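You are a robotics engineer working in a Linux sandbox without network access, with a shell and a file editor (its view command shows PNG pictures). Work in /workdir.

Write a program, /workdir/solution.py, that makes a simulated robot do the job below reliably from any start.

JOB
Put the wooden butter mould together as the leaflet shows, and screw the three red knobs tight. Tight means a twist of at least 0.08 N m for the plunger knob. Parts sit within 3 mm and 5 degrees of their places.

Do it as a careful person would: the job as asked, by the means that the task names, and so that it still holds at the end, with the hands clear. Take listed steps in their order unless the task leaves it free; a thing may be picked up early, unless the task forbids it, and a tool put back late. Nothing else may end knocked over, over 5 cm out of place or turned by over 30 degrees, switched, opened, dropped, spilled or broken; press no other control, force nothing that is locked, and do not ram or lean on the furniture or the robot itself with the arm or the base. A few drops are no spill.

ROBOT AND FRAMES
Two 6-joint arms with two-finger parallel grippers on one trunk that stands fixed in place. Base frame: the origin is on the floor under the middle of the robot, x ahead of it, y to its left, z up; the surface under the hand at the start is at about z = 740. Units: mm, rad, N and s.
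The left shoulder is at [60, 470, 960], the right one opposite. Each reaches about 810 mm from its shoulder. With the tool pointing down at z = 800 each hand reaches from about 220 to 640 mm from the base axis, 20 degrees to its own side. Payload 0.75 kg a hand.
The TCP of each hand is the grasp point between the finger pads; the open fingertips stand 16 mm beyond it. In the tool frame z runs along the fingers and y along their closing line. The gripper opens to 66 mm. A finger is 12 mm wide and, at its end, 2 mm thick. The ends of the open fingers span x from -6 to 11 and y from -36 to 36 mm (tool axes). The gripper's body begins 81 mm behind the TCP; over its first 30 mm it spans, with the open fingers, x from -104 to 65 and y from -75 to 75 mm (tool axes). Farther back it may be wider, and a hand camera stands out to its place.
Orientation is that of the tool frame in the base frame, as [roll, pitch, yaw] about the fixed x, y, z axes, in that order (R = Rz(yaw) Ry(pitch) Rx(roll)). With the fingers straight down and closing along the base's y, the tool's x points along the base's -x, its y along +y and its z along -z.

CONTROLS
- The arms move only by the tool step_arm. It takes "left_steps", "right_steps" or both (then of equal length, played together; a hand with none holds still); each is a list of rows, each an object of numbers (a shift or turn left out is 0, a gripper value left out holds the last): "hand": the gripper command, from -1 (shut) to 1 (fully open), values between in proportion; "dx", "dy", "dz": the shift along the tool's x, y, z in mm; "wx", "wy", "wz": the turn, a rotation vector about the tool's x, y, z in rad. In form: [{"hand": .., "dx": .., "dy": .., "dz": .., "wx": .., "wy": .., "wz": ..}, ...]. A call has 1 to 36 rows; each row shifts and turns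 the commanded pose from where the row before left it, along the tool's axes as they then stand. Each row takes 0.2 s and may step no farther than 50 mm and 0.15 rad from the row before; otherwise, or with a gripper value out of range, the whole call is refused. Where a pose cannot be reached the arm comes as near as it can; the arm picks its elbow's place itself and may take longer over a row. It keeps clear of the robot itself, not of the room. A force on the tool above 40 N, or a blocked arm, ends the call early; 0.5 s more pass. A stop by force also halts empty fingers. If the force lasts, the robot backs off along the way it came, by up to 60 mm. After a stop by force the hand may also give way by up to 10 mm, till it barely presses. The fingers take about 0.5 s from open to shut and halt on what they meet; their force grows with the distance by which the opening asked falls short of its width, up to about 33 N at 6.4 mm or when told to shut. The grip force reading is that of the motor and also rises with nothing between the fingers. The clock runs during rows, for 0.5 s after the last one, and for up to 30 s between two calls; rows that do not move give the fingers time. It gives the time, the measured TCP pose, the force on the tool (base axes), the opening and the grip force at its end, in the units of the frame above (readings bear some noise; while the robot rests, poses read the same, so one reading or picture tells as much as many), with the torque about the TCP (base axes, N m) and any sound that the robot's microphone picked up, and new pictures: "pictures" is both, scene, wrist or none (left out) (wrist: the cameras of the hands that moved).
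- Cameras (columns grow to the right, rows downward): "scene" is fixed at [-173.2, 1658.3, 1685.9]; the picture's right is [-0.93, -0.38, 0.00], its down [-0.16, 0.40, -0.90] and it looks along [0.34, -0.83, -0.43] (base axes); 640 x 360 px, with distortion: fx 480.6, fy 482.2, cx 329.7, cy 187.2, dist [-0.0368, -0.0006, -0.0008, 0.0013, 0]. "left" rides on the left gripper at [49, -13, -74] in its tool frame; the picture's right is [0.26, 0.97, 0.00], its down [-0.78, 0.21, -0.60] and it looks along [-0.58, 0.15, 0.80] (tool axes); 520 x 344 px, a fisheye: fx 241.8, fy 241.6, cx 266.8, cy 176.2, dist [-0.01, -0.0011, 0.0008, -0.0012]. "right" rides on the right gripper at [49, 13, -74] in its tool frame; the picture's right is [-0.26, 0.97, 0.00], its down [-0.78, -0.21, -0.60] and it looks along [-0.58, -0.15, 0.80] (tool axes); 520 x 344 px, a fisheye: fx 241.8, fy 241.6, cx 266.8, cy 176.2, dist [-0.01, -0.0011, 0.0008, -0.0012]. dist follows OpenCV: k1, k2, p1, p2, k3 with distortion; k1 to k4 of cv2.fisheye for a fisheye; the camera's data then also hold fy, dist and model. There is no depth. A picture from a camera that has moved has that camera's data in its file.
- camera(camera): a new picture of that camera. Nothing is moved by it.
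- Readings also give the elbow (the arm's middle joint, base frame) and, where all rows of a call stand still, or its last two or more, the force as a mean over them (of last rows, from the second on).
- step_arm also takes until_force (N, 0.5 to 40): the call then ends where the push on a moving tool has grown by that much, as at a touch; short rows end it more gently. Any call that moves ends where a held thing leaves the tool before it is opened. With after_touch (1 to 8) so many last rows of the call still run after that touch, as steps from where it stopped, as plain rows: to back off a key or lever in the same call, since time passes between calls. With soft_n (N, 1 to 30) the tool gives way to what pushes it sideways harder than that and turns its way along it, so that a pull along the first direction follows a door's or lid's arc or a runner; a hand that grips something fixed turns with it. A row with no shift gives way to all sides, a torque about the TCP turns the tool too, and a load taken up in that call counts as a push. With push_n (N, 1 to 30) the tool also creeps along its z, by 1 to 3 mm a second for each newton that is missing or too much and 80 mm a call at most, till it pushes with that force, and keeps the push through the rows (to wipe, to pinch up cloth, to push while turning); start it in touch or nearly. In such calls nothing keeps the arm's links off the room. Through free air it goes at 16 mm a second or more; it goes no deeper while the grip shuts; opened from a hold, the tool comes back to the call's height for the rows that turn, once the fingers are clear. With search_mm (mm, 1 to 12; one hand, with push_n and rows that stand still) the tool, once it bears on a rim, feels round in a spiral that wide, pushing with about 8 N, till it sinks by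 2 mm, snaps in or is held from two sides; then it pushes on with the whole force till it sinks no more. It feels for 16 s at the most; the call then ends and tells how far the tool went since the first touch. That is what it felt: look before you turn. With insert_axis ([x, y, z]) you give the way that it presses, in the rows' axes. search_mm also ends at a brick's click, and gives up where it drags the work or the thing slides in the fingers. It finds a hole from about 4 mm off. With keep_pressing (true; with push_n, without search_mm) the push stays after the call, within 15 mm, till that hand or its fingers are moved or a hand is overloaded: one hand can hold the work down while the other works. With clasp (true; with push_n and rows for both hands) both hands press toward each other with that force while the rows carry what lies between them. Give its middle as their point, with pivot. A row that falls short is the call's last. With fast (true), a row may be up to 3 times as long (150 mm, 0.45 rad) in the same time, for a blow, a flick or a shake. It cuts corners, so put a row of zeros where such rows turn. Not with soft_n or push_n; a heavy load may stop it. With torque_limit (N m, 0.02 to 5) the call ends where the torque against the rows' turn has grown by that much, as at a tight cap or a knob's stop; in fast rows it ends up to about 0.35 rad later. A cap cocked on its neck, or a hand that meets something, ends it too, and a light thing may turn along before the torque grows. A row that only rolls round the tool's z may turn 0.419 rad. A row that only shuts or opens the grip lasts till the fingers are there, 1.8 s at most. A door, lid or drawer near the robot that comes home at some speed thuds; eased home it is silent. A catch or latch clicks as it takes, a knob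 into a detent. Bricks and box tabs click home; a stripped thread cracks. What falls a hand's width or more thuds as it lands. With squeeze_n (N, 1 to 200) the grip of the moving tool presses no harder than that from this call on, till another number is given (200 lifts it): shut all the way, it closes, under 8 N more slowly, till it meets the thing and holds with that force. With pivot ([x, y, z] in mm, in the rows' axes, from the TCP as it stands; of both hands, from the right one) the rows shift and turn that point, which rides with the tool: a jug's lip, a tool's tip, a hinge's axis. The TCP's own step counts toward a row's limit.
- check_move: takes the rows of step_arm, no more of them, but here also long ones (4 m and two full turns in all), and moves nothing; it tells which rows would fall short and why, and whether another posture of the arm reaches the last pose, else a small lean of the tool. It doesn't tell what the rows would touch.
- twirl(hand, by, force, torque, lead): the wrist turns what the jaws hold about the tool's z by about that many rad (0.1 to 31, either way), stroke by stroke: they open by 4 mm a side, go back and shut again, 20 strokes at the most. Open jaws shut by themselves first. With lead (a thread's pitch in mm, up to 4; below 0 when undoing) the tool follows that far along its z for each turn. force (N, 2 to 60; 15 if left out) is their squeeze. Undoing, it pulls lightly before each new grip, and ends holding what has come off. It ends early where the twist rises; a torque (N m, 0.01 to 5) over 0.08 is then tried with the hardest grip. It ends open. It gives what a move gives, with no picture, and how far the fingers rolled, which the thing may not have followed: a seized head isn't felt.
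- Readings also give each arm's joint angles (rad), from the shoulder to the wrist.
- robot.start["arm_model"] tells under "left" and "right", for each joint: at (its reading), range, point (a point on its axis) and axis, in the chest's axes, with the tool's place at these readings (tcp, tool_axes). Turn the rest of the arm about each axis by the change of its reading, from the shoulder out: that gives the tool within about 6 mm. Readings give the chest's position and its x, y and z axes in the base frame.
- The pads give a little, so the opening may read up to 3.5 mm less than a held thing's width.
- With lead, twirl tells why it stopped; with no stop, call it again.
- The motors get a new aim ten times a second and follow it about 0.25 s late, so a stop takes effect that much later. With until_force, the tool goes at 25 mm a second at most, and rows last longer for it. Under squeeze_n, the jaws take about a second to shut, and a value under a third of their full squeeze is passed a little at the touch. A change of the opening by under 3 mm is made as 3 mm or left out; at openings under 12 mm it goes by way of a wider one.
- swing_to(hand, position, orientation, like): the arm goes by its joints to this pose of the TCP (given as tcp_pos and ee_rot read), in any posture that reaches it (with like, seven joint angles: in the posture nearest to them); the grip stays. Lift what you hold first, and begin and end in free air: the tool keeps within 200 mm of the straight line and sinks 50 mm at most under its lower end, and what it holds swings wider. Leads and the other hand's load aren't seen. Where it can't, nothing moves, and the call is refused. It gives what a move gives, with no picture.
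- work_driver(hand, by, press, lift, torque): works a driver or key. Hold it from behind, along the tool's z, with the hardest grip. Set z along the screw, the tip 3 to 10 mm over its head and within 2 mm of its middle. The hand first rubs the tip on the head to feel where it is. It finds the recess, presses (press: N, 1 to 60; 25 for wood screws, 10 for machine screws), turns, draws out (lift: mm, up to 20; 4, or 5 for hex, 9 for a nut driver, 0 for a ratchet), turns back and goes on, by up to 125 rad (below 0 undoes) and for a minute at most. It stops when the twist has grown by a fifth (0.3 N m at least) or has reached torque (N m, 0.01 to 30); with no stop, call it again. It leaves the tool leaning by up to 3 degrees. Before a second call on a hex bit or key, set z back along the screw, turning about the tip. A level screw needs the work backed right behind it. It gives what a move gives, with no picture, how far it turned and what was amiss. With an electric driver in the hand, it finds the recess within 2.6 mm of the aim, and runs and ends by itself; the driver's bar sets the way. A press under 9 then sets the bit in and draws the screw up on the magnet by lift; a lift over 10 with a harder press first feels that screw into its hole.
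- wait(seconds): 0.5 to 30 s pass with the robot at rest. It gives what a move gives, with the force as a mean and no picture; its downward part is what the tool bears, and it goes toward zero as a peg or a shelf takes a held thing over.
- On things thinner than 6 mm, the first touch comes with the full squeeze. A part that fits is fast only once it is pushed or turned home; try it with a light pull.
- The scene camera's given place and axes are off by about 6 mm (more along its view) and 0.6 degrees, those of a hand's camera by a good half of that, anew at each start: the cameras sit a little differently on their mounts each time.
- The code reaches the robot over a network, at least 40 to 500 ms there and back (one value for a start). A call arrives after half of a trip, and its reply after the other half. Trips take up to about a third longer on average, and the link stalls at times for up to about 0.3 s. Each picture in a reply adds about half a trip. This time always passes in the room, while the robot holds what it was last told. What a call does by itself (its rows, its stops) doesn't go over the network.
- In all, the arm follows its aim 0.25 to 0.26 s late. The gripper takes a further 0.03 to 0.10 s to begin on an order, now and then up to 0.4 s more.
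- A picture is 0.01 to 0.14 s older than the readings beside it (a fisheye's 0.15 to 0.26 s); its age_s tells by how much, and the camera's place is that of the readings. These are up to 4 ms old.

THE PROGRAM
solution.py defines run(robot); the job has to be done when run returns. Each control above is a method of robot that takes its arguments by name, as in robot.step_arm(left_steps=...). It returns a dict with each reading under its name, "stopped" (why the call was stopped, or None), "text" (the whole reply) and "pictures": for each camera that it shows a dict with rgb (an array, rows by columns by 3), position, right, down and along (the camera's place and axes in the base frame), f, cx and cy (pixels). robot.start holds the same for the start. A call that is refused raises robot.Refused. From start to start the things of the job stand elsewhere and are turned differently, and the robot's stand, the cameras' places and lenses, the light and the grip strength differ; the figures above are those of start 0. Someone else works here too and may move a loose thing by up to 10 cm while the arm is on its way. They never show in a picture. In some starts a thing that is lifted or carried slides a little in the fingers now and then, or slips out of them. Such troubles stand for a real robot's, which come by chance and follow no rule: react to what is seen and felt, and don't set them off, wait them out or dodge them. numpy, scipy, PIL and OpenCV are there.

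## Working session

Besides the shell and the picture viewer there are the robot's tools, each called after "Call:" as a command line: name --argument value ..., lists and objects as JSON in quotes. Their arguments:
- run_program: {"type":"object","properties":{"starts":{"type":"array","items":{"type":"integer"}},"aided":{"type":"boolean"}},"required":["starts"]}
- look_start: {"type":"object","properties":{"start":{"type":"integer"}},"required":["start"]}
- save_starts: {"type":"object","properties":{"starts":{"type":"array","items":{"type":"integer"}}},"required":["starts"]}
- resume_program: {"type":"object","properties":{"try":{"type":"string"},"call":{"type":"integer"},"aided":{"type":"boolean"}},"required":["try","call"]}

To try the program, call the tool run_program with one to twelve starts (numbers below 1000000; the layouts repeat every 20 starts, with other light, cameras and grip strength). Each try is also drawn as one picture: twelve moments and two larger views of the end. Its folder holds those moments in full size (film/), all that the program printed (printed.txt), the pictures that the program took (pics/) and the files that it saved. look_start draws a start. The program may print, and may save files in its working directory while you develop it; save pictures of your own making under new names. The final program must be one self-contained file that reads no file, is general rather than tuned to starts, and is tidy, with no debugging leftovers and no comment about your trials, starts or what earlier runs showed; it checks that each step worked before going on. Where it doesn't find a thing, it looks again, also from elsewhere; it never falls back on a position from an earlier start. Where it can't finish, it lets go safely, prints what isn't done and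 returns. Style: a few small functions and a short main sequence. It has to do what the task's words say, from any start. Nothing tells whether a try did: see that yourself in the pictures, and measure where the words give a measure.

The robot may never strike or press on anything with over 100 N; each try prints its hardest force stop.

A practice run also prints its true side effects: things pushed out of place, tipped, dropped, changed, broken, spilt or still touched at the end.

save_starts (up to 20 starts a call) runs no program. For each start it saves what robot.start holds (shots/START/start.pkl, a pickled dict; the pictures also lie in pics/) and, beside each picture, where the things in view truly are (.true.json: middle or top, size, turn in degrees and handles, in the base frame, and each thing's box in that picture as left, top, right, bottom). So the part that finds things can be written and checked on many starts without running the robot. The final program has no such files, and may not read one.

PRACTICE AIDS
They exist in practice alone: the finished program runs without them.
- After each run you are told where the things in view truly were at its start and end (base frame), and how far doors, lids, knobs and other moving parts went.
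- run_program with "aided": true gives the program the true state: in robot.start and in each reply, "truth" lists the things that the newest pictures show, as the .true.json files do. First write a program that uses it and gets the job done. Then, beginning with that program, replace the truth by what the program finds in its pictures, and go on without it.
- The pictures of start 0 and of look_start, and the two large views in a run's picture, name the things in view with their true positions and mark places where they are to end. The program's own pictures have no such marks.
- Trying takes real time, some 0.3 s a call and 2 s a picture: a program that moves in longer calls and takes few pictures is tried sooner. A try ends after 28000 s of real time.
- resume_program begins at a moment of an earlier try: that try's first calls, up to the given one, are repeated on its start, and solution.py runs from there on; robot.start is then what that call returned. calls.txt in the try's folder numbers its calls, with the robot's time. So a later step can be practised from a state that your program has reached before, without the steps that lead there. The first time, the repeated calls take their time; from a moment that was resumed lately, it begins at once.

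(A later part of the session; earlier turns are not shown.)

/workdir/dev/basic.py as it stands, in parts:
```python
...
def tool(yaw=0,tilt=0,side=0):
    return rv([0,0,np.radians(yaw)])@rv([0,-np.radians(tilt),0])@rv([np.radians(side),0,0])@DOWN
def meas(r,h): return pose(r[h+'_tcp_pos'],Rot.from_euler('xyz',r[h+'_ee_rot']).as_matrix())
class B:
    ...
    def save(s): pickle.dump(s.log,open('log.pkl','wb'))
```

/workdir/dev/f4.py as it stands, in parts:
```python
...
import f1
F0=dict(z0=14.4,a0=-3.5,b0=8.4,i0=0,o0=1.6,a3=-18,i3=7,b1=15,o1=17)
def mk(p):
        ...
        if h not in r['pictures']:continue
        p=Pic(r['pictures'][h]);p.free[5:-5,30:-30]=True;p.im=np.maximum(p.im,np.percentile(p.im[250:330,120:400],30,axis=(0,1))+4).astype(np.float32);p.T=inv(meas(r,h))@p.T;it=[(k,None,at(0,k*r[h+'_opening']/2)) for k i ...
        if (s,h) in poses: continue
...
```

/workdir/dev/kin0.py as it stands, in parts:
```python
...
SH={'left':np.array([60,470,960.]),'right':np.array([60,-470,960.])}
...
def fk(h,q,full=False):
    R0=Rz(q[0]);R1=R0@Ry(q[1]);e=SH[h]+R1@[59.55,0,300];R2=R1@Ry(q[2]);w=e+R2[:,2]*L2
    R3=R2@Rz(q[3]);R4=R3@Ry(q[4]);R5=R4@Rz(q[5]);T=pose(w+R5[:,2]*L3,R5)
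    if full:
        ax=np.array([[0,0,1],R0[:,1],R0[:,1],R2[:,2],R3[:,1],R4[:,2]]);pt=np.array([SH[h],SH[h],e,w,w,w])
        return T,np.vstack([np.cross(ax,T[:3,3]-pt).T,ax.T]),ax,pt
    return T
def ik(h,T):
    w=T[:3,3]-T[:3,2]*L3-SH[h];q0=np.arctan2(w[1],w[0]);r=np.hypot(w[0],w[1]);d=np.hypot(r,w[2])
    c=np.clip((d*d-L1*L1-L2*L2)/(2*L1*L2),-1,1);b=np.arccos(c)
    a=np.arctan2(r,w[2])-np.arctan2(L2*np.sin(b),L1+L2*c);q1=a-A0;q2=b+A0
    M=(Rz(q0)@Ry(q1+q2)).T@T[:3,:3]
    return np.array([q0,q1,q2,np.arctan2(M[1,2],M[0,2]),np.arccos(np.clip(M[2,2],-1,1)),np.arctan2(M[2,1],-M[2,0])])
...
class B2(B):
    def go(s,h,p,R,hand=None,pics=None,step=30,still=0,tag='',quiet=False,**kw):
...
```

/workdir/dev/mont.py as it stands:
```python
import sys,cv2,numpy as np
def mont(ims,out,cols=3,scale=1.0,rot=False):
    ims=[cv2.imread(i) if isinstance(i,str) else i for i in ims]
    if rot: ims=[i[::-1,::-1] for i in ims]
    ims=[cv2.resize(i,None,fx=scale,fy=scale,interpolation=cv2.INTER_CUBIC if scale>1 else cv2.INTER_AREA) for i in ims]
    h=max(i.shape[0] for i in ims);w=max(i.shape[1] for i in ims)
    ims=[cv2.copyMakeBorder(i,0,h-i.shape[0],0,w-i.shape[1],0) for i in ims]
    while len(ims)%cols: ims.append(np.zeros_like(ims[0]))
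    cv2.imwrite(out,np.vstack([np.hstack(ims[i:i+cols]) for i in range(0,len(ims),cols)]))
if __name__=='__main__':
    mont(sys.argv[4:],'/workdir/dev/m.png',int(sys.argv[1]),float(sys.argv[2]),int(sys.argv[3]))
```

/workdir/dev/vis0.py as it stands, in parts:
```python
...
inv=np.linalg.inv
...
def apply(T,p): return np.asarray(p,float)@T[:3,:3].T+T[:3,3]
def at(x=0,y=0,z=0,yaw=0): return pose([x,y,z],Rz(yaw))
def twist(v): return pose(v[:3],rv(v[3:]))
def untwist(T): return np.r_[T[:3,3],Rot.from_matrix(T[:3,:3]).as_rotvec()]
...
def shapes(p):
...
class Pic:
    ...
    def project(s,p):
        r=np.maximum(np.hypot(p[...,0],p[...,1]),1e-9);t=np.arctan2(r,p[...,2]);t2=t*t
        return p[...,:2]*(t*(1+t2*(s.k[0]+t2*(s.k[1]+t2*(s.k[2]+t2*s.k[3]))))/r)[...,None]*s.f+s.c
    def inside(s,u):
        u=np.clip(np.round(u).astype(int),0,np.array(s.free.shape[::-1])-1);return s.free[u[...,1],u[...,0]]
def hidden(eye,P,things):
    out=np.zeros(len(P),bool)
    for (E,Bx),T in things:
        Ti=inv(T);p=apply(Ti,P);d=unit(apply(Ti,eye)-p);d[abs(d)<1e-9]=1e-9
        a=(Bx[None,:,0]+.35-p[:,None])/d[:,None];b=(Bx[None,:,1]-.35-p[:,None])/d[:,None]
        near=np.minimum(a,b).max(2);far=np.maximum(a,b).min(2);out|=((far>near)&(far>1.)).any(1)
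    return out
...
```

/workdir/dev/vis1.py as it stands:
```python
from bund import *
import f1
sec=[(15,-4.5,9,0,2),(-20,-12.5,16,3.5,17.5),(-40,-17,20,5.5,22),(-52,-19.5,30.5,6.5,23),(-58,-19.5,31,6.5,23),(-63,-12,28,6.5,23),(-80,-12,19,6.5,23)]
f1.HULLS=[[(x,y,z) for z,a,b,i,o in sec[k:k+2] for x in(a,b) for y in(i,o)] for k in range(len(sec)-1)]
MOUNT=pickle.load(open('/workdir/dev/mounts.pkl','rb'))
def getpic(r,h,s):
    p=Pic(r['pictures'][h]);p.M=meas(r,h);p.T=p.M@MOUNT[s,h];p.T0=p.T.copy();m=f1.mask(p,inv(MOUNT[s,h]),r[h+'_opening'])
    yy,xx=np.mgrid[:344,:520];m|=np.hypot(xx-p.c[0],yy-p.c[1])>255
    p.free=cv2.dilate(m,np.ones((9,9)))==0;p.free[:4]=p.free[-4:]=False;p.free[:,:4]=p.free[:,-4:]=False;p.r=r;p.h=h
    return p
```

```bash
cd /workdir/dev
sed -i 's/p.im=np.maximum(p.im,np.percentile(p.im\[250:330,120:400\],30,axis=(0,1))+4).astype(np.float32);/p.im=np.maximum(p.im,52).astype(np.float32);/; s/a0=-3.5,b0=8.4,i0=0,o0=1.6,a3=-18,i3=7,b1=15,o1=17/a0=-3.8,b0=8.8,i0=0,o0=1.8,a3=-19,i3=6.5,b1=15.8,o1=16.8/' f4.py; python3 f4.py | tail -7
cat > k1.py <<'E'
from vis1 import *
from scipy.optimize import least_squares
views,poses,p=pickle.load(open('c2.pkl','rb'))
def grav(h,q):
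    T,J,ax,pt=fk(h,q,True);e,w=pt[2],pt[3];ms=[((SH[h]+e)/2,.8,1),((e+w)/2,.75,2),(w+T[:3,2]*90,1.0,4)]
    return np.array([sum(np.cross(c-pt[j],[0,0,-9.81e-3*m])@ax[j] for c,m,k in ms if k>=j) for j in range(6)])
def model(h,q,tau,x):
    return at(*SH[h])@twist(x[12:18]*[1,1,1,.01,.01,.01])@at(*-SH[h])@fk(h,q+.01*(x[:6]+x[18:24]*tau+x[24:30]*np.tanh(tau/.1)+x[30:36]*(q-[0,.6,1.3,0,1.2,0])))@twist(x[6:12]*[1,1,1,.01,.01,.01])
for s in(1,7,9):
  for h in('left','right'):
    V=[v[0] for v in views if v[1][1]==s and v[0].h==h];q=[ik(h,v.M) for v in V];tau=[grav(h,a) for a in q]
    for name,idx in(('off',np.r_[0:5,6:12]),('+comp',np.r_[0:5,6:12,19:23]),('+comp+lash',np.r_[0:5,6:12,19:23,27,28]),('+base',np.r_[0:5,6:17,19:23,27,28]),('+gain',np.r_[0:5,6:17,19:23,27,28,30:36])):
        def res(y):
            x=np.zeros(36);x[idx]=y
            return np.array([untwist(inv(model(h,a,t,x))@v.T@inv(MOUNT[s,h]))*[1,1,1,150,150,150] for v,a,t in zip(V,q,tau)]).ravel()
        r=least_squares(res,np.zeros(len(idx)),loss='cauchy',f_scale=1.);e=r.fun.reshape(-1,6)
        print(s,h,name,1.48*np.median(abs(e),0),r.x.round(1) if name in('+comp+lash','+gain') else '')
E
python3 k1.py
```

```text
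{'z0': 14.94, 'a0': -1.11, 'b0': 8.77, 'i0': -0.09, 'o0': 2.03, 'a3': -24.49, 'i3': 6.38, 'b1': 15.79, 'o1': 17.12}
[-0.    0.94  0.   -0.    0.05  0.  ] [2.43 1.92 3.31 0.11 0.11 0.18] [5.44 4.07 8.59 0.27 0.37 0.44]
{'z0': 14.94, 'a0': -1.11, 'b0': 8.77, 'i0': -0.09, 'o0': 2.03, 'a3': -24.49, 'i3': 6.38, 'b1': 15.8, 'o1': 17.12}
left fit [ 49.01 -12.37 -74.82] [2.23 1.88 2.65]
left nom [ 48.93 -12.95 -75.18] [0.19 0.12 0.14]
right fit [ 48.53  13.28 -74.13] [2.75 1.89 3.77]
right nom [ 48.62  12.   -73.77] [0.21 0.18 0.13]
1 left off [0.74 0.97 0.58 0.4  0.48 0.25] 
1 left +comp [0.73 1.06 0.56 0.55 0.37 0.21] 
1 left +comp+lash [0.79 0.92 0.56 0.57 0.36 0.24] [ 0.9  0.3 -0.  -1.3  0.7 -0.2 -0.1  0.  -0.  -0.5 -2.1 -0.  -0.   0.1  1.  -0.2 -0.2]
1 left +base [0.4  0.35 0.45 0.36 0.43 0.19] 
1 left +gain [0.37 0.42 0.42 0.4  0.42 0.19] [ 0.2 -1.  -0.7 -1.2  0.7 -0.3  0.   0.1  0.  -0.6 -2.7  1.8  2.1 -0.2  0.1  0.7  0.1  0.2 -0.1 -0.1 -0.  -0.  -0.1 -0.   0.3  0.3  0.1  0. ]
1 right off [0.94 0.84 0.8  0.3  0.47 0.14] 
1 right +comp [1.02 0.8  0.48 0.26 0.38 0.2 ] 
1 right +comp+lash [0.89 0.81 0.48 0.28 0.31 0.2 ] [ 0.1 -2.5  2.   0.7 -3.4 -0.3  0.3  0.5  0.1 -0.1 -2.8  0.1  0.1  0.8 -0.9 -0.2  0.1]
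1 right +base [0.18 0.26 0.27 0.24 0.22 0.16] 
1 right +gain [0.2  0.2  0.22 0.22 0.21 0.14] [-0.3 -0.1  0.9  1.  -3.  -0.4  0.4  0.6  0.  -0.1 -3.1 -3.6 -1.4  0.8 -0.4 -0.  -0.1 -0.  -0.8 -0.5  0.1  0.1  0.2  0.6  0.2 -0.1  0.2  0. ]
7 left off [0.73 0.57 0.65 0.37 0.57 0.31] 
7 left +comp [0.71 0.59 0.59 0.41 0.57 0.31] 
7 left +comp+lash [0.68 0.6  0.6  0.39 0.5  0.31] [ 1.6  0.5 -1.6 -3.7  2.2 -0.6  0.1  1.3  0.2 -0.   0.2 -0.   0.1 -0.   0.6  0.  -0.2]
7 left +base [0.37 0.54 0.34 0.4  0.32 0.24] 
7 left +gain [0.31 0.47 0.41 0.39 0.32 0.24] [ 1.1  0.1 -2.2 -3.5  2.4 -0.3  0.2  1.1  0.1 -0.  -0.4  1.3  2.4 -1.3 -0.2  0.3  0.   0.3  0.  -0.4  0.1 -0.1  0.2  0.1  0.1  0.2 -0.3 -0. ]
7 right off [0.88 1.23 1.41 1.09 0.51 0.48] 
7 right +comp [1.06 1.07 1.16 0.83 0.55 0.36] 
7 right +comp+lash [0.92 1.2  1.16 0.73 0.47 0.33] [ 2.1 -2.4  0.9 -3.6 -3.2 -0.4  0.5  0.9 -0.1 -0.3 -2.7  0.1  0.3  0.4  0.8  0.1 -0.3]
7 right +base [0.41 0.43 0.24 0.36 0.28 0.17] 
7 right +gain [0.39 0.38 0.36 0.34 0.25 0.17] [ 1.3  1.2 -1.5 -3.1 -2.3 -0.2  0.3 -0.  -0.  -0.3 -3.6 -6.2 -0.4 -0.9 -0.7 -0.3 -0.1  0.3  0.  -0.4  0.   0.   0.1  0.7  0.2  0.2  0.  -0. ]
9 left off [0.42 0.51 0.58 0.33 0.39 0.25] 
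9 left +comp [0.4  0.51 0.63 0.24 0.35 0.23] 
9 left +comp+lash [0.41 0.54 0.63 0.21 0.38 0.23] [ 1.1  0.1 -0.  -2.1  1.2 -0.3 -0.2 -0.3  0.1 -0.2  3.9  0.  -0.1 -0.4  0.3 -0.  -0. ]
9 left +base [0.42 0.33 0.41 0.16 0.42 0.15] 
9 left +gain [0.35 0.32 0.35 0.16 0.35 0.15] [ 0.9  0.3 -0.  -2.4  1.2 -0.2 -0.   0.2  0.1 -0.2  3.7  1.4  1.4  0.2  0.1 -0.5  0.  -0.1  0.   0.1  0.  -0.   0.2  0.2  0.2  0.3  0.   0. ]
9 right off [1.09 1.28 0.93 0.43 0.38 0.58] 
9 right +comp [1.07 1.1  0.46 0.52 0.46 0.39] 
9 right +comp+lash [1.09 1.1  0.46 0.52 0.44 0.39] [ 0.6  2.3 -0.4 -3.5  3.2 -0.6  0.6 -0.7  0.1 -0.1 -3.6 -0.1 -0.5 -0.1 -0.5 -0.1  0. ]
9 right +base [0.3  0.2  0.46 0.17 0.24 0.11] 
9 right +gain [0.33 0.2  0.44 0.17 0.22 0.14] [ 0.9 -0.5  0.1 -3.3  2.6 -0.3  0.4 -0.1  0.  -0.2 -3.3  5.3  1.8  0.4 -0.8  0.6 -0.   0.  -0.2 -0.4  0.1  0.  -0.   0.4  0.3  0.3  0.2 -0. ]
```

```bash
cd /workdir
cat > solution.py <<'E'
import sys; sys.path.insert(0,'/workdir/dev')
from kin0 import *
def run(robot):
    b=B2(robot);h='right'
    try:
        b.go('left',[380,520,1020],tool(0,0))
        p=np.array([360,-20,860.]);R=tool(57,0);t=np.array([-.83,.55,0]);r_=np.array([.55,.83,0])
        b.go(h,p+[0,0,40],R,tag='a',hand=-1);b.go(h,p,R,tag='a')
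        for i in range(8): p=p+t*.01;b.go(h,p,R,tag='tiny')
        for i in range(12): p=p+t*.3;b.go(h,p,R,tag='t.3')
        for i in range(12): p=p-t*1;b.go(h,p,R,tag='t-1')
        for i in range(12): p=p+t*1;b.go(h,p,R,tag='t1x5',step=.21)
        for i in range(12): p=p-t*1;b.go(h,p,R,tag='t-1still',still=3)
        for i in range(16): p=p+r_*.5;b.go(h,p,R,tag='r.5')
        for i in range(16): p=p-r_*.5;b.go(h,p,R,tag='r-.5')
        for i in range(16): p=p-[0,0,2];b.go(h,p,R,tag='z-2')
        p=np.array([310,40,790.]);b.go(h,p,R,tag='a')
        for i in range(16): p=p-[0,0,4];b.go(h,p,R,tag='press')
        b.go(h,p+[0,-200,230],R,tag='a',hand=0)
        b.go(h,[400,-10,950],tool(90,45),tag='a')
        b.go('left',[400,150,950],tool(-90,45),tag='a',hand=0)
        for y in(120,100,80,70,60,50,40,30,20):b.go('left',[400,y,950],tool(-90,45),tag='near')
    finally: b.save(); print(' '*3000)
E
cat > dev/a3.py <<'E'
from kin0 import *
import sys,glob
np.set_printoptions(precision=1,suppress=True,linewidth=200)
L=pickle.load(open(sorted(glob.glob('../runs/*/log.pkl'))[-1],'rb'))
D={};A=np.array([[.55,.83,0],[-.83,.55,0],[0,0,1]])
for tag,h,T,r in L[1:]:
    M=meas(r,h);D.setdefault(tag,[]).append(np.r_[A@(M[:3,3]-T[:3,3]),1000*A@Rot.from_matrix(M[:3,:3]@T[:3,:3].T).as_rotvec(),r[h+'_ft_force'][2]])
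for k,v in D.items():
    if k in('','a'):continue
    v=np.array(v).T;print(k,'rot sd',v[3:6].std(1));print(v[[0,1,2,4,6]] if k=='press' else v[:3])
print(L[-1][3]['text'][-900:] if 'reach' in L[-1][3]['text'] else '')
E
```

```text
(no output)
```

Call:
run_program --starts '[0]' --aided true

```text
start 0: the program ran to its end; ended at 149 s after 136 calls; force stops 1, the hardest at 40 N; side effects: none; picture: runs/009_start0/film.png
truly, at the start (base frame, mm): mould base middle [441.0, 52.0, 751.0], turned -115.0 degrees; mould side middle [506.0, 407.0, 776.0], turned -92.0 degrees; mould side middle [548.0, 406.0, 776.0], turned -92.0 degrees; mould divider middle [454.0, -195.0, 772.0], turned -90.0 degrees; mould divider middle [498.0, -195.0, 772.0], turned -90.0 degrees; mould end middle [542.0, -195.0, 788.0], turned -90.0 degrees; mould end middle [586.0, -195.0, 788.0], turned -90.0 degrees; butter plunger middle [776.0, 238.0, 785.0], turned 130.0 degrees; butter plunger middle [744.0, 402.0, 785.0], turned 43.0 degrees; butter plunger middle [265.0, 278.0, 785.0], turned 157.0 degrees; mould yoke middle [636.0, 101.0, 746.0], turned 80.0 degrees; plunger knob middle [325.0, -223.0, 753.0], turned 53.0 degrees; plunger knob middle [404.0, -339.0, 753.0], turned 37.0 degrees; plunger knob middle [654.0, -72.0, 753.0], turned 169.0 degrees; short draining rack middle [520.0, -195.0, 750.0], turned -90.0 degrees
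truly, at the end (base frame, mm): mould base middle [441.0, 52.0, 751.0], turned -115.0 degrees; mould side middle [506.0, 407.0, 776.0], turned -92.0 degrees; mould side middle [548.0, 406.0, 776.0], turned -92.0 degrees; mould divider middle [454.0, -195.0, 772.0], turned -90.0 degrees; mould divider middle [498.0, -195.0, 772.0], turned -90.0 degrees; mould end middle [542.0, -195.0, 788.0], turned -90.0 degrees; mould end middle [586.0, -195.0, 788.0], turned -90.0 degrees; butter plunger middle [776.0, 238.0, 785.0], turned 130.0 degrees; butter plunger middle [744.0, 402.0, 785.0], turned 43.0 degrees; butter plunger middle [265.0, 278.0, 785.0], turned 157.0 degrees; mould yoke middle [636.0, 101.0, 746.0], turned 80.0 degrees; plunger knob middle [325.0, -223.0, 753.0], turned 53.0 degrees; plunger knob middle [404.0, -339.0, 753.0], turned 37.0 degrees; plunger knob middle [654.0, -72.0, 753.0], turned 169.0 degrees; short draining rack middle [520.0, -195.0, 750.0], turned -90.0 degrees; leaflet middle [824.0, -50.0, 873.0], turned -98.0 degrees
```

```bash
cd /workdir/dev; python3 a3.py
```

```text
tiny rot sd [0. 0. 0.]
[[ 2.7  2.7  2.7  2.7  2.7  2.7  2.7  2.7]
 [-1.3 -1.4 -1.4 -1.4 -1.4 -1.4 -1.4 -1.4]
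 [ 5.1  5.1  5.1  5.1  5.1  5.1  5.1  5.1]]
t.3 rot sd [0.  1.  1.3]
[[ 2.7  2.7  2.6  2.7  2.7  2.7  1.9  1.9  1.9  1.9  2.   1.8]
 [-1.7 -2.  -1.5 -1.7 -2.  -2.3 -2.3 -2.3 -2.5 -2.8 -3.  -2.4]
 [ 5.1  5.   5.2  5.2  5.2  5.2  3.8  3.7  3.7  3.7  3.7  3.6]]
t-1 rot sd [0. 0. 0.]
[[ 1.8  1.8  1.8  1.8  1.8  1.8  2.2  2.   2.   1.8  1.7  1.9]
 [-1.4 -0.5  0.5  0.9  0.8  0.1  0.1 -0.   0.  -0.2  0.5  0.4]
 [ 3.6  3.5  3.6  3.5  3.5  3.7  3.6  3.6  3.7  3.6  3.6  3.6]]
t1x5 rot sd [0.  0.5 1. ]
[[ 1.9  1.9  1.8  1.8  1.5  1.8  1.6  1.6  1.4  1.4  1.7  1.5]
 [-0.6 -1.6 -2.6 -3.6 -3.8 -2.7 -1.6 -2.3 -2.5 -2.9 -2.9 -2.5]
 [ 3.6  3.5  3.4  3.4  3.1  3.1  3.   3.   3.1  3.   2.6  2.6]]
t-1still rot sd [0.  0.9 1.1]
[[ 1.5  1.6  1.6  1.7  1.2  1.3  1.2  1.1  1.1  1.2  1.2  1.1]
 [-1.5 -0.5  0.5  0.8 -0.  -0.4 -0.2 -0.7  0.2 -0.  -0.1 -0.7]
 [ 2.6  2.6  2.6  2.8  2.3  2.3  2.5  2.3  2.3  2.4  2.5  2.4]]
r.5 rot sd [0. 1. 0.]
[[ 0.6  0.1 -0.7 -1.2 -0.9 -0.6 -0.1 -0.3 -0.8 -1.3 -1.1 -0.7 -0.5  0.1 -0.4 -0.9]
 [-0.7 -0.7 -0.7 -0.7 -0.8 -0.6 -0.8 -0.8 -0.8 -0.8 -0.9 -0.7 -0.9 -0.8 -0.8 -0.8]
 [ 2.4  2.4  1.3  1.3  0.8  0.7  0.9  0.8  0.8  0.8  0.6 -0.1  0.6  0.2  0.5  0.5]]
r-.5 rot sd [0.1 7.8 0.9]
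[[ -0.4   0.1   0.6   1.1   1.6   1.5   1.    0.7   0.6   1.1  -0.1   0.3  -0.    0.4   0.9  -0.7]
 [ -0.8  -0.8  -0.8  -0.8  -0.9  -1.   -0.8  -1.   -1.1  -1.1  -0.9  -1.   -1.   -1.   -1.   -1.2]
 [  0.5   0.5   0.5   0.5   0.5  -0.7  -2.8  -3.6  -4.6  -4.7  -6.8  -6.9  -8.4  -8.4  -8.4 -11.7]]
z-2 rot sd [ 0.5 10.2  0. ]
[[-0.3  0.1 -0.6 -0.1  0.5  0.5  0.5  0.6  0.8  1.   1.6  2.5  3.2  3.3  3.8  3.2]
 [-1.4 -1.5 -1.5 -1.4 -1.5 -1.5 -1.3 -1.4 -1.4 -1.4 -1.3 -1.5 -1.6 -1.8 -1.4 -1.6]
 [-9.7 -8.1 -8.2 -6.9 -5.3 -4.2 -3.5 -2.4 -1.1  0.9  3.   4.9  6.   6.2  6.2  5.8]]
press rot sd [0.7 4.8 0. ]
[[ -1.3  -1.    0.2   0.8   1.1   1.8   1.    1.6   0.8   0.5   0.6   0.7   0.8   0.9   0.7   3.3]
 [ -3.3  -3.4  -3.   -3.3  -3.   -3.1  -3.3  -3.1  -3.3  -3.6  -3.6  -3.7  -3.8  -3.8  -5.2  -3.9]
 [  1.1   1.7   2.7   3.    2.9   4.2   3.    4.    2.8   3.3   7.3  11.3  15.2  19.2  23.7  27.2]
 [  9.9   8.9   3.9   1.9  -0.1  -3.1  -0.1  -2.1   1.9   3.9   3.9   1.9   1.9   1.9   3.9 -12. ]
 [  1.8   1.7   2.5   2.2   3.    2.2   2.9   1.4   2.3   7.2  10.7  14.8  17.6  23.1  -0.9  26.4]]
near rot sd [0.4 1.  1.2]
[[-0.4  0.5  0.9  0.6  0.4  0.4  0.2 -0.3 -0.4]
 [ 5.7  4.7  4.8  4.6  5.2  4.8  5.3  5.9  5.2]
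 [ 4.1  3.5  4.4  4.2  4.3  4.   2.9  2.1  2.9]]
```

```bash
cd /workdir/dev
cat > col.py <<'E'
from vis1 import *
views,poses,p=pickle.load(open('c2.pkl','rb'));S=shapes(p);rs=np.random.RandomState(0)
MAT={'mould base':'dark','mould side':'pale','mould divider':'pale','butter plunger':'pale','mould end':'russet','mould yoke':'russet','plunger knob':'red','short draining rack':'rack','long draining rack':'rack'}
def feat(im):
    L=np.log(im+6);return np.stack([L[...,0]-L[...,1],L[...,1]-L[...,2],L[...,1]],-1)
D={};ref={}
for pic,cid,items in views:
    th=[(S[nm],poses[o]) for nm,o,_ in items];F=feat(cv2.GaussianBlur(pic.im,(0,0),1));eye=pic.T[:3,3]
    def samp(P,others):
        c=apply(inv(pic.T),P);u=pic.project(c);ok=pic.inside(u)&(c[:,2]>0)&(np.linalg.norm(c,axis=1)<480);u=np.round(u[ok][~hidden(eye,P[ok],others)]).astype(int);return F[u[:,1],u[:,0]]
    t=samp(rs.uniform([230,-420,740],[720,600,740],(1500,3)),th)
    if len(t)<60: continue
    m=np.median(t,0);ref.setdefault((cid[1],pic.h),[]).append(m);D.setdefault('table',[]).append((cid[1],pic.h,t,m))
    for i,(nm,o,_) in enumerate(items):
        P=np.vstack([rs.uniform(b[0]+2.5,b[1]-2.5,(12,3)) for b in S[nm][1]]);D.setdefault(MAT[nm],[]).append((cid[1],pic.h,samp(apply(th[i][1],P),th[:i]+th[i+1:]),m))
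for k,v in ref.items():print(k,np.mean(v,0),np.std(v,0))
for k,v in D.items():
    A=np.vstack([t-m for s,h,t,m in v]);print(k,len(A),np.percentile(A,[5,25,50,75,95],axis=0).T.round(2).tolist())
    print('     ',[np.median(np.vstack([t-m for s,h,t,m in v if (s,h)==c]),0).round(2).tolist() for c in ref])
im=np.zeros((500,1000,3),np.uint8)
for k,c in zip(['rack','pale','dark','russet','red','table'],[(0,160,0),(0,255,255),(255,80,80),(0,120,255),(255,0,255),(200,200,200)]):
    A=np.vstack([t-m for s,h,t,m in D[k]]);A=A[rs.permutation(len(A))[:4000]]
    x=np.clip(100+A[:,0]*280,0,499).astype(int);im[np.clip(300-A[:,1]*400,0,499).astype(int),x]=c;im[np.clip(150-A[:,2]*160,0,499).astype(int),x+500]=c
cv2.imwrite('m.png',im);pickle.dump({k:np.vstack([t-m for s,h,t,m in v]) for k,v in D.items()},open('col.pkl','wb'))
E
python3 col.py
```

```text
(1, 'left') [0.2  0.3  4.86] [0.   0.   0.04]
(1, 'right') [0.26 0.34 4.95] [0.   0.   0.05]
(7, 'left') [0.24 0.33 4.76] [0.   0.   0.05]
(7, 'right') [0.18 0.31 4.89] [0.   0.01 0.04]
(9, 'left') [0.19 0.29 4.91] [0.   0.   0.06]
(9, 'right') [0.18 0.28 4.83] [0.   0.01 0.05]
table 57937 [[-0.03, -0.01, 0.0, 0.01, 0.03], [-0.06, -0.01, 0.0, 0.01, 0.03], [-0.71, -0.09, 0.0, 0.05, 0.12]]
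      [[0.0, 0.0, 0.0], [0.0, 0.0, 0.0], [0.0, 0.0, 0.0], [0.0, 0.0, 0.0], [0.0, 0.0, 0.0], [0.0, 0.0, 0.0]]
dark 5623 [[-0.04, 0.03, 0.04, 0.05, 0.11], [-0.16, -0.13, -0.11, -0.09, -0.0], [-1.21, -0.49, -0.41, -0.36, -0.29]]
      [[0.05000000074505806, -0.10000000149011612, -0.4300000071525574], [0.03999999910593033, -0.10999999940395355, -0.4300000071525574], [0.03999999910593033, -0.09000000357627869, -0.4099999964237213], [0.03999999910593033, -0.10999999940395355, -0.4000000059604645], [0.03999999910593033, -0.11999999731779099, -0.4000000059604645], [0.03999999910593033, -0.11999999731779099, -0.3799999952316284]]
pale 16621 [[-0.1, -0.07, -0.02, 0.02, 0.06], [-0.07, 0.02, 0.09, 0.17, 0.24], [-0.82, -0.23, 0.03, 0.26, 0.46]]
      [[-0.019999999552965164, 0.09000000357627869, 0.07000000029802322], [0.0, 0.11999999731779099, -0.07000000029802322], [-0.029999999329447746, 0.09000000357627869, 0.07000000029802322], [-0.019999999552965164, 0.05999999865889549, -0.14000000059604645], [-0.019999999552965164, 0.10000000149011612, 0.07999999821186066], [-0.019999999552965164, 0.07999999821186066, -0.07000000029802322]]
russet 8200 [[0.24, 0.31, 0.4, 0.44, 0.49], [-0.04, 0.04, 0.2, 0.27, 0.35], [-1.34, -1.1, -0.87, -0.51, -0.21]]
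      [[0.38999998569488525, 0.18000000715255737, -0.6899999976158142], [0.4000000059604645, 0.20999999344348907, -0.8700000047683716], [0.38999998569488525, 0.18000000715255737, -0.8199999928474426], [0.38999998569488525, 0.20999999344348907, -0.8899999856948853], [0.38999998569488525, 0.1899999976158142, -0.7900000214576721], [0.4099999964237213, 0.23000000417232513, -0.9300000071525574]]
red 1963 [[-0.04, 0.68, 0.78, 0.87, 0.96], [-0.33, -0.27, -0.24, -0.19, -0.11], [-1.15, -0.9, -0.66, -0.52, -0.32]]
      [[0.8299999833106995, -0.2199999988079071, -0.7599999904632568], [0.8100000023841858, -0.23999999463558197, -0.6499999761581421], [0.800000011920929, -0.23000000417232513, -0.800000011920929], [0.7599999904632568, -0.25999999046325684, -0.6000000238418579], [0.7900000214576721, -0.20999999344348907, -0.7900000214576721], [0.75, -0.23999999463558197, -0.6700000166893005]]
rack 667 [[-0.04, 0.02, 0.05, 0.07, 0.13], [0.01, 0.07, 0.09, 0.12, 0.18], [-1.01, -0.58, -0.33, -0.11, 0.08]]
      [[0.03999999910593033, 0.07999999821186066, -0.3199999928474426], [0.05000000074505806, 0.07999999821186066, -0.30000001192092896], [0.05000000074505806, 0.10000000149011612, -0.33000001311302185], [0.03999999910593033, 0.07999999821186066, -0.2800000011920929], [0.05999999865889549, 0.10000000149011612, -0.3499999940395355], [0.05000000074505806, 0.07999999821186066, -0.3700000047683716]]
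```

View /workdir/dev/m.png

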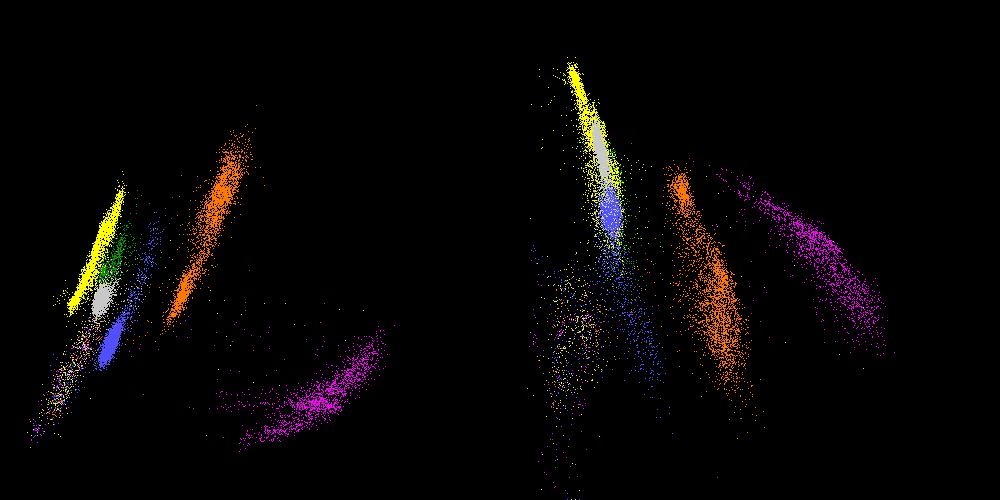

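```bash
cd /workdir; ls; ls dev runs; wc -l dev/*.py
```

```text
dev
pics
runs
shots
solution.py
start0
dev:
__pycache__
a1.py
a2.py
a3.py
basic.py
bund.py
c1.pkl
c1.py
c2.pkl
c2.py
col.pkl
col.py
dry.py
f1.py
f2.py
f3.py
f4.py
fing.pkl
k1.py
kin0.py
lay.png
lay.py
m.png
mont.py
mounts.pkl
scenes.png
vis0.py
vis1.py

runs:
002_start1
003_start0
004_start0
005_start0
006_start0
007_start0
008_start1
008_start7
008_start9
009_start0
   10 dev/a1.py
   12 dev/a2.py
   11 dev/a3.py
   33 dev/basic.py
   32 dev/bund.py
   15 dev/c1.py
   16 dev/c2.py
   24 dev/col.py
   15 dev/dry.py
   23 dev/f1.py
   15 dev/f2.py
   36 dev/f3.py
   39 dev/f4.py
   17 dev/k1.py
   56 dev/kin0.py
   28 dev/lay.py
   11 dev/mont.py
  123 dev/vis0.py
   10 dev/vis1.py
  526 total
```

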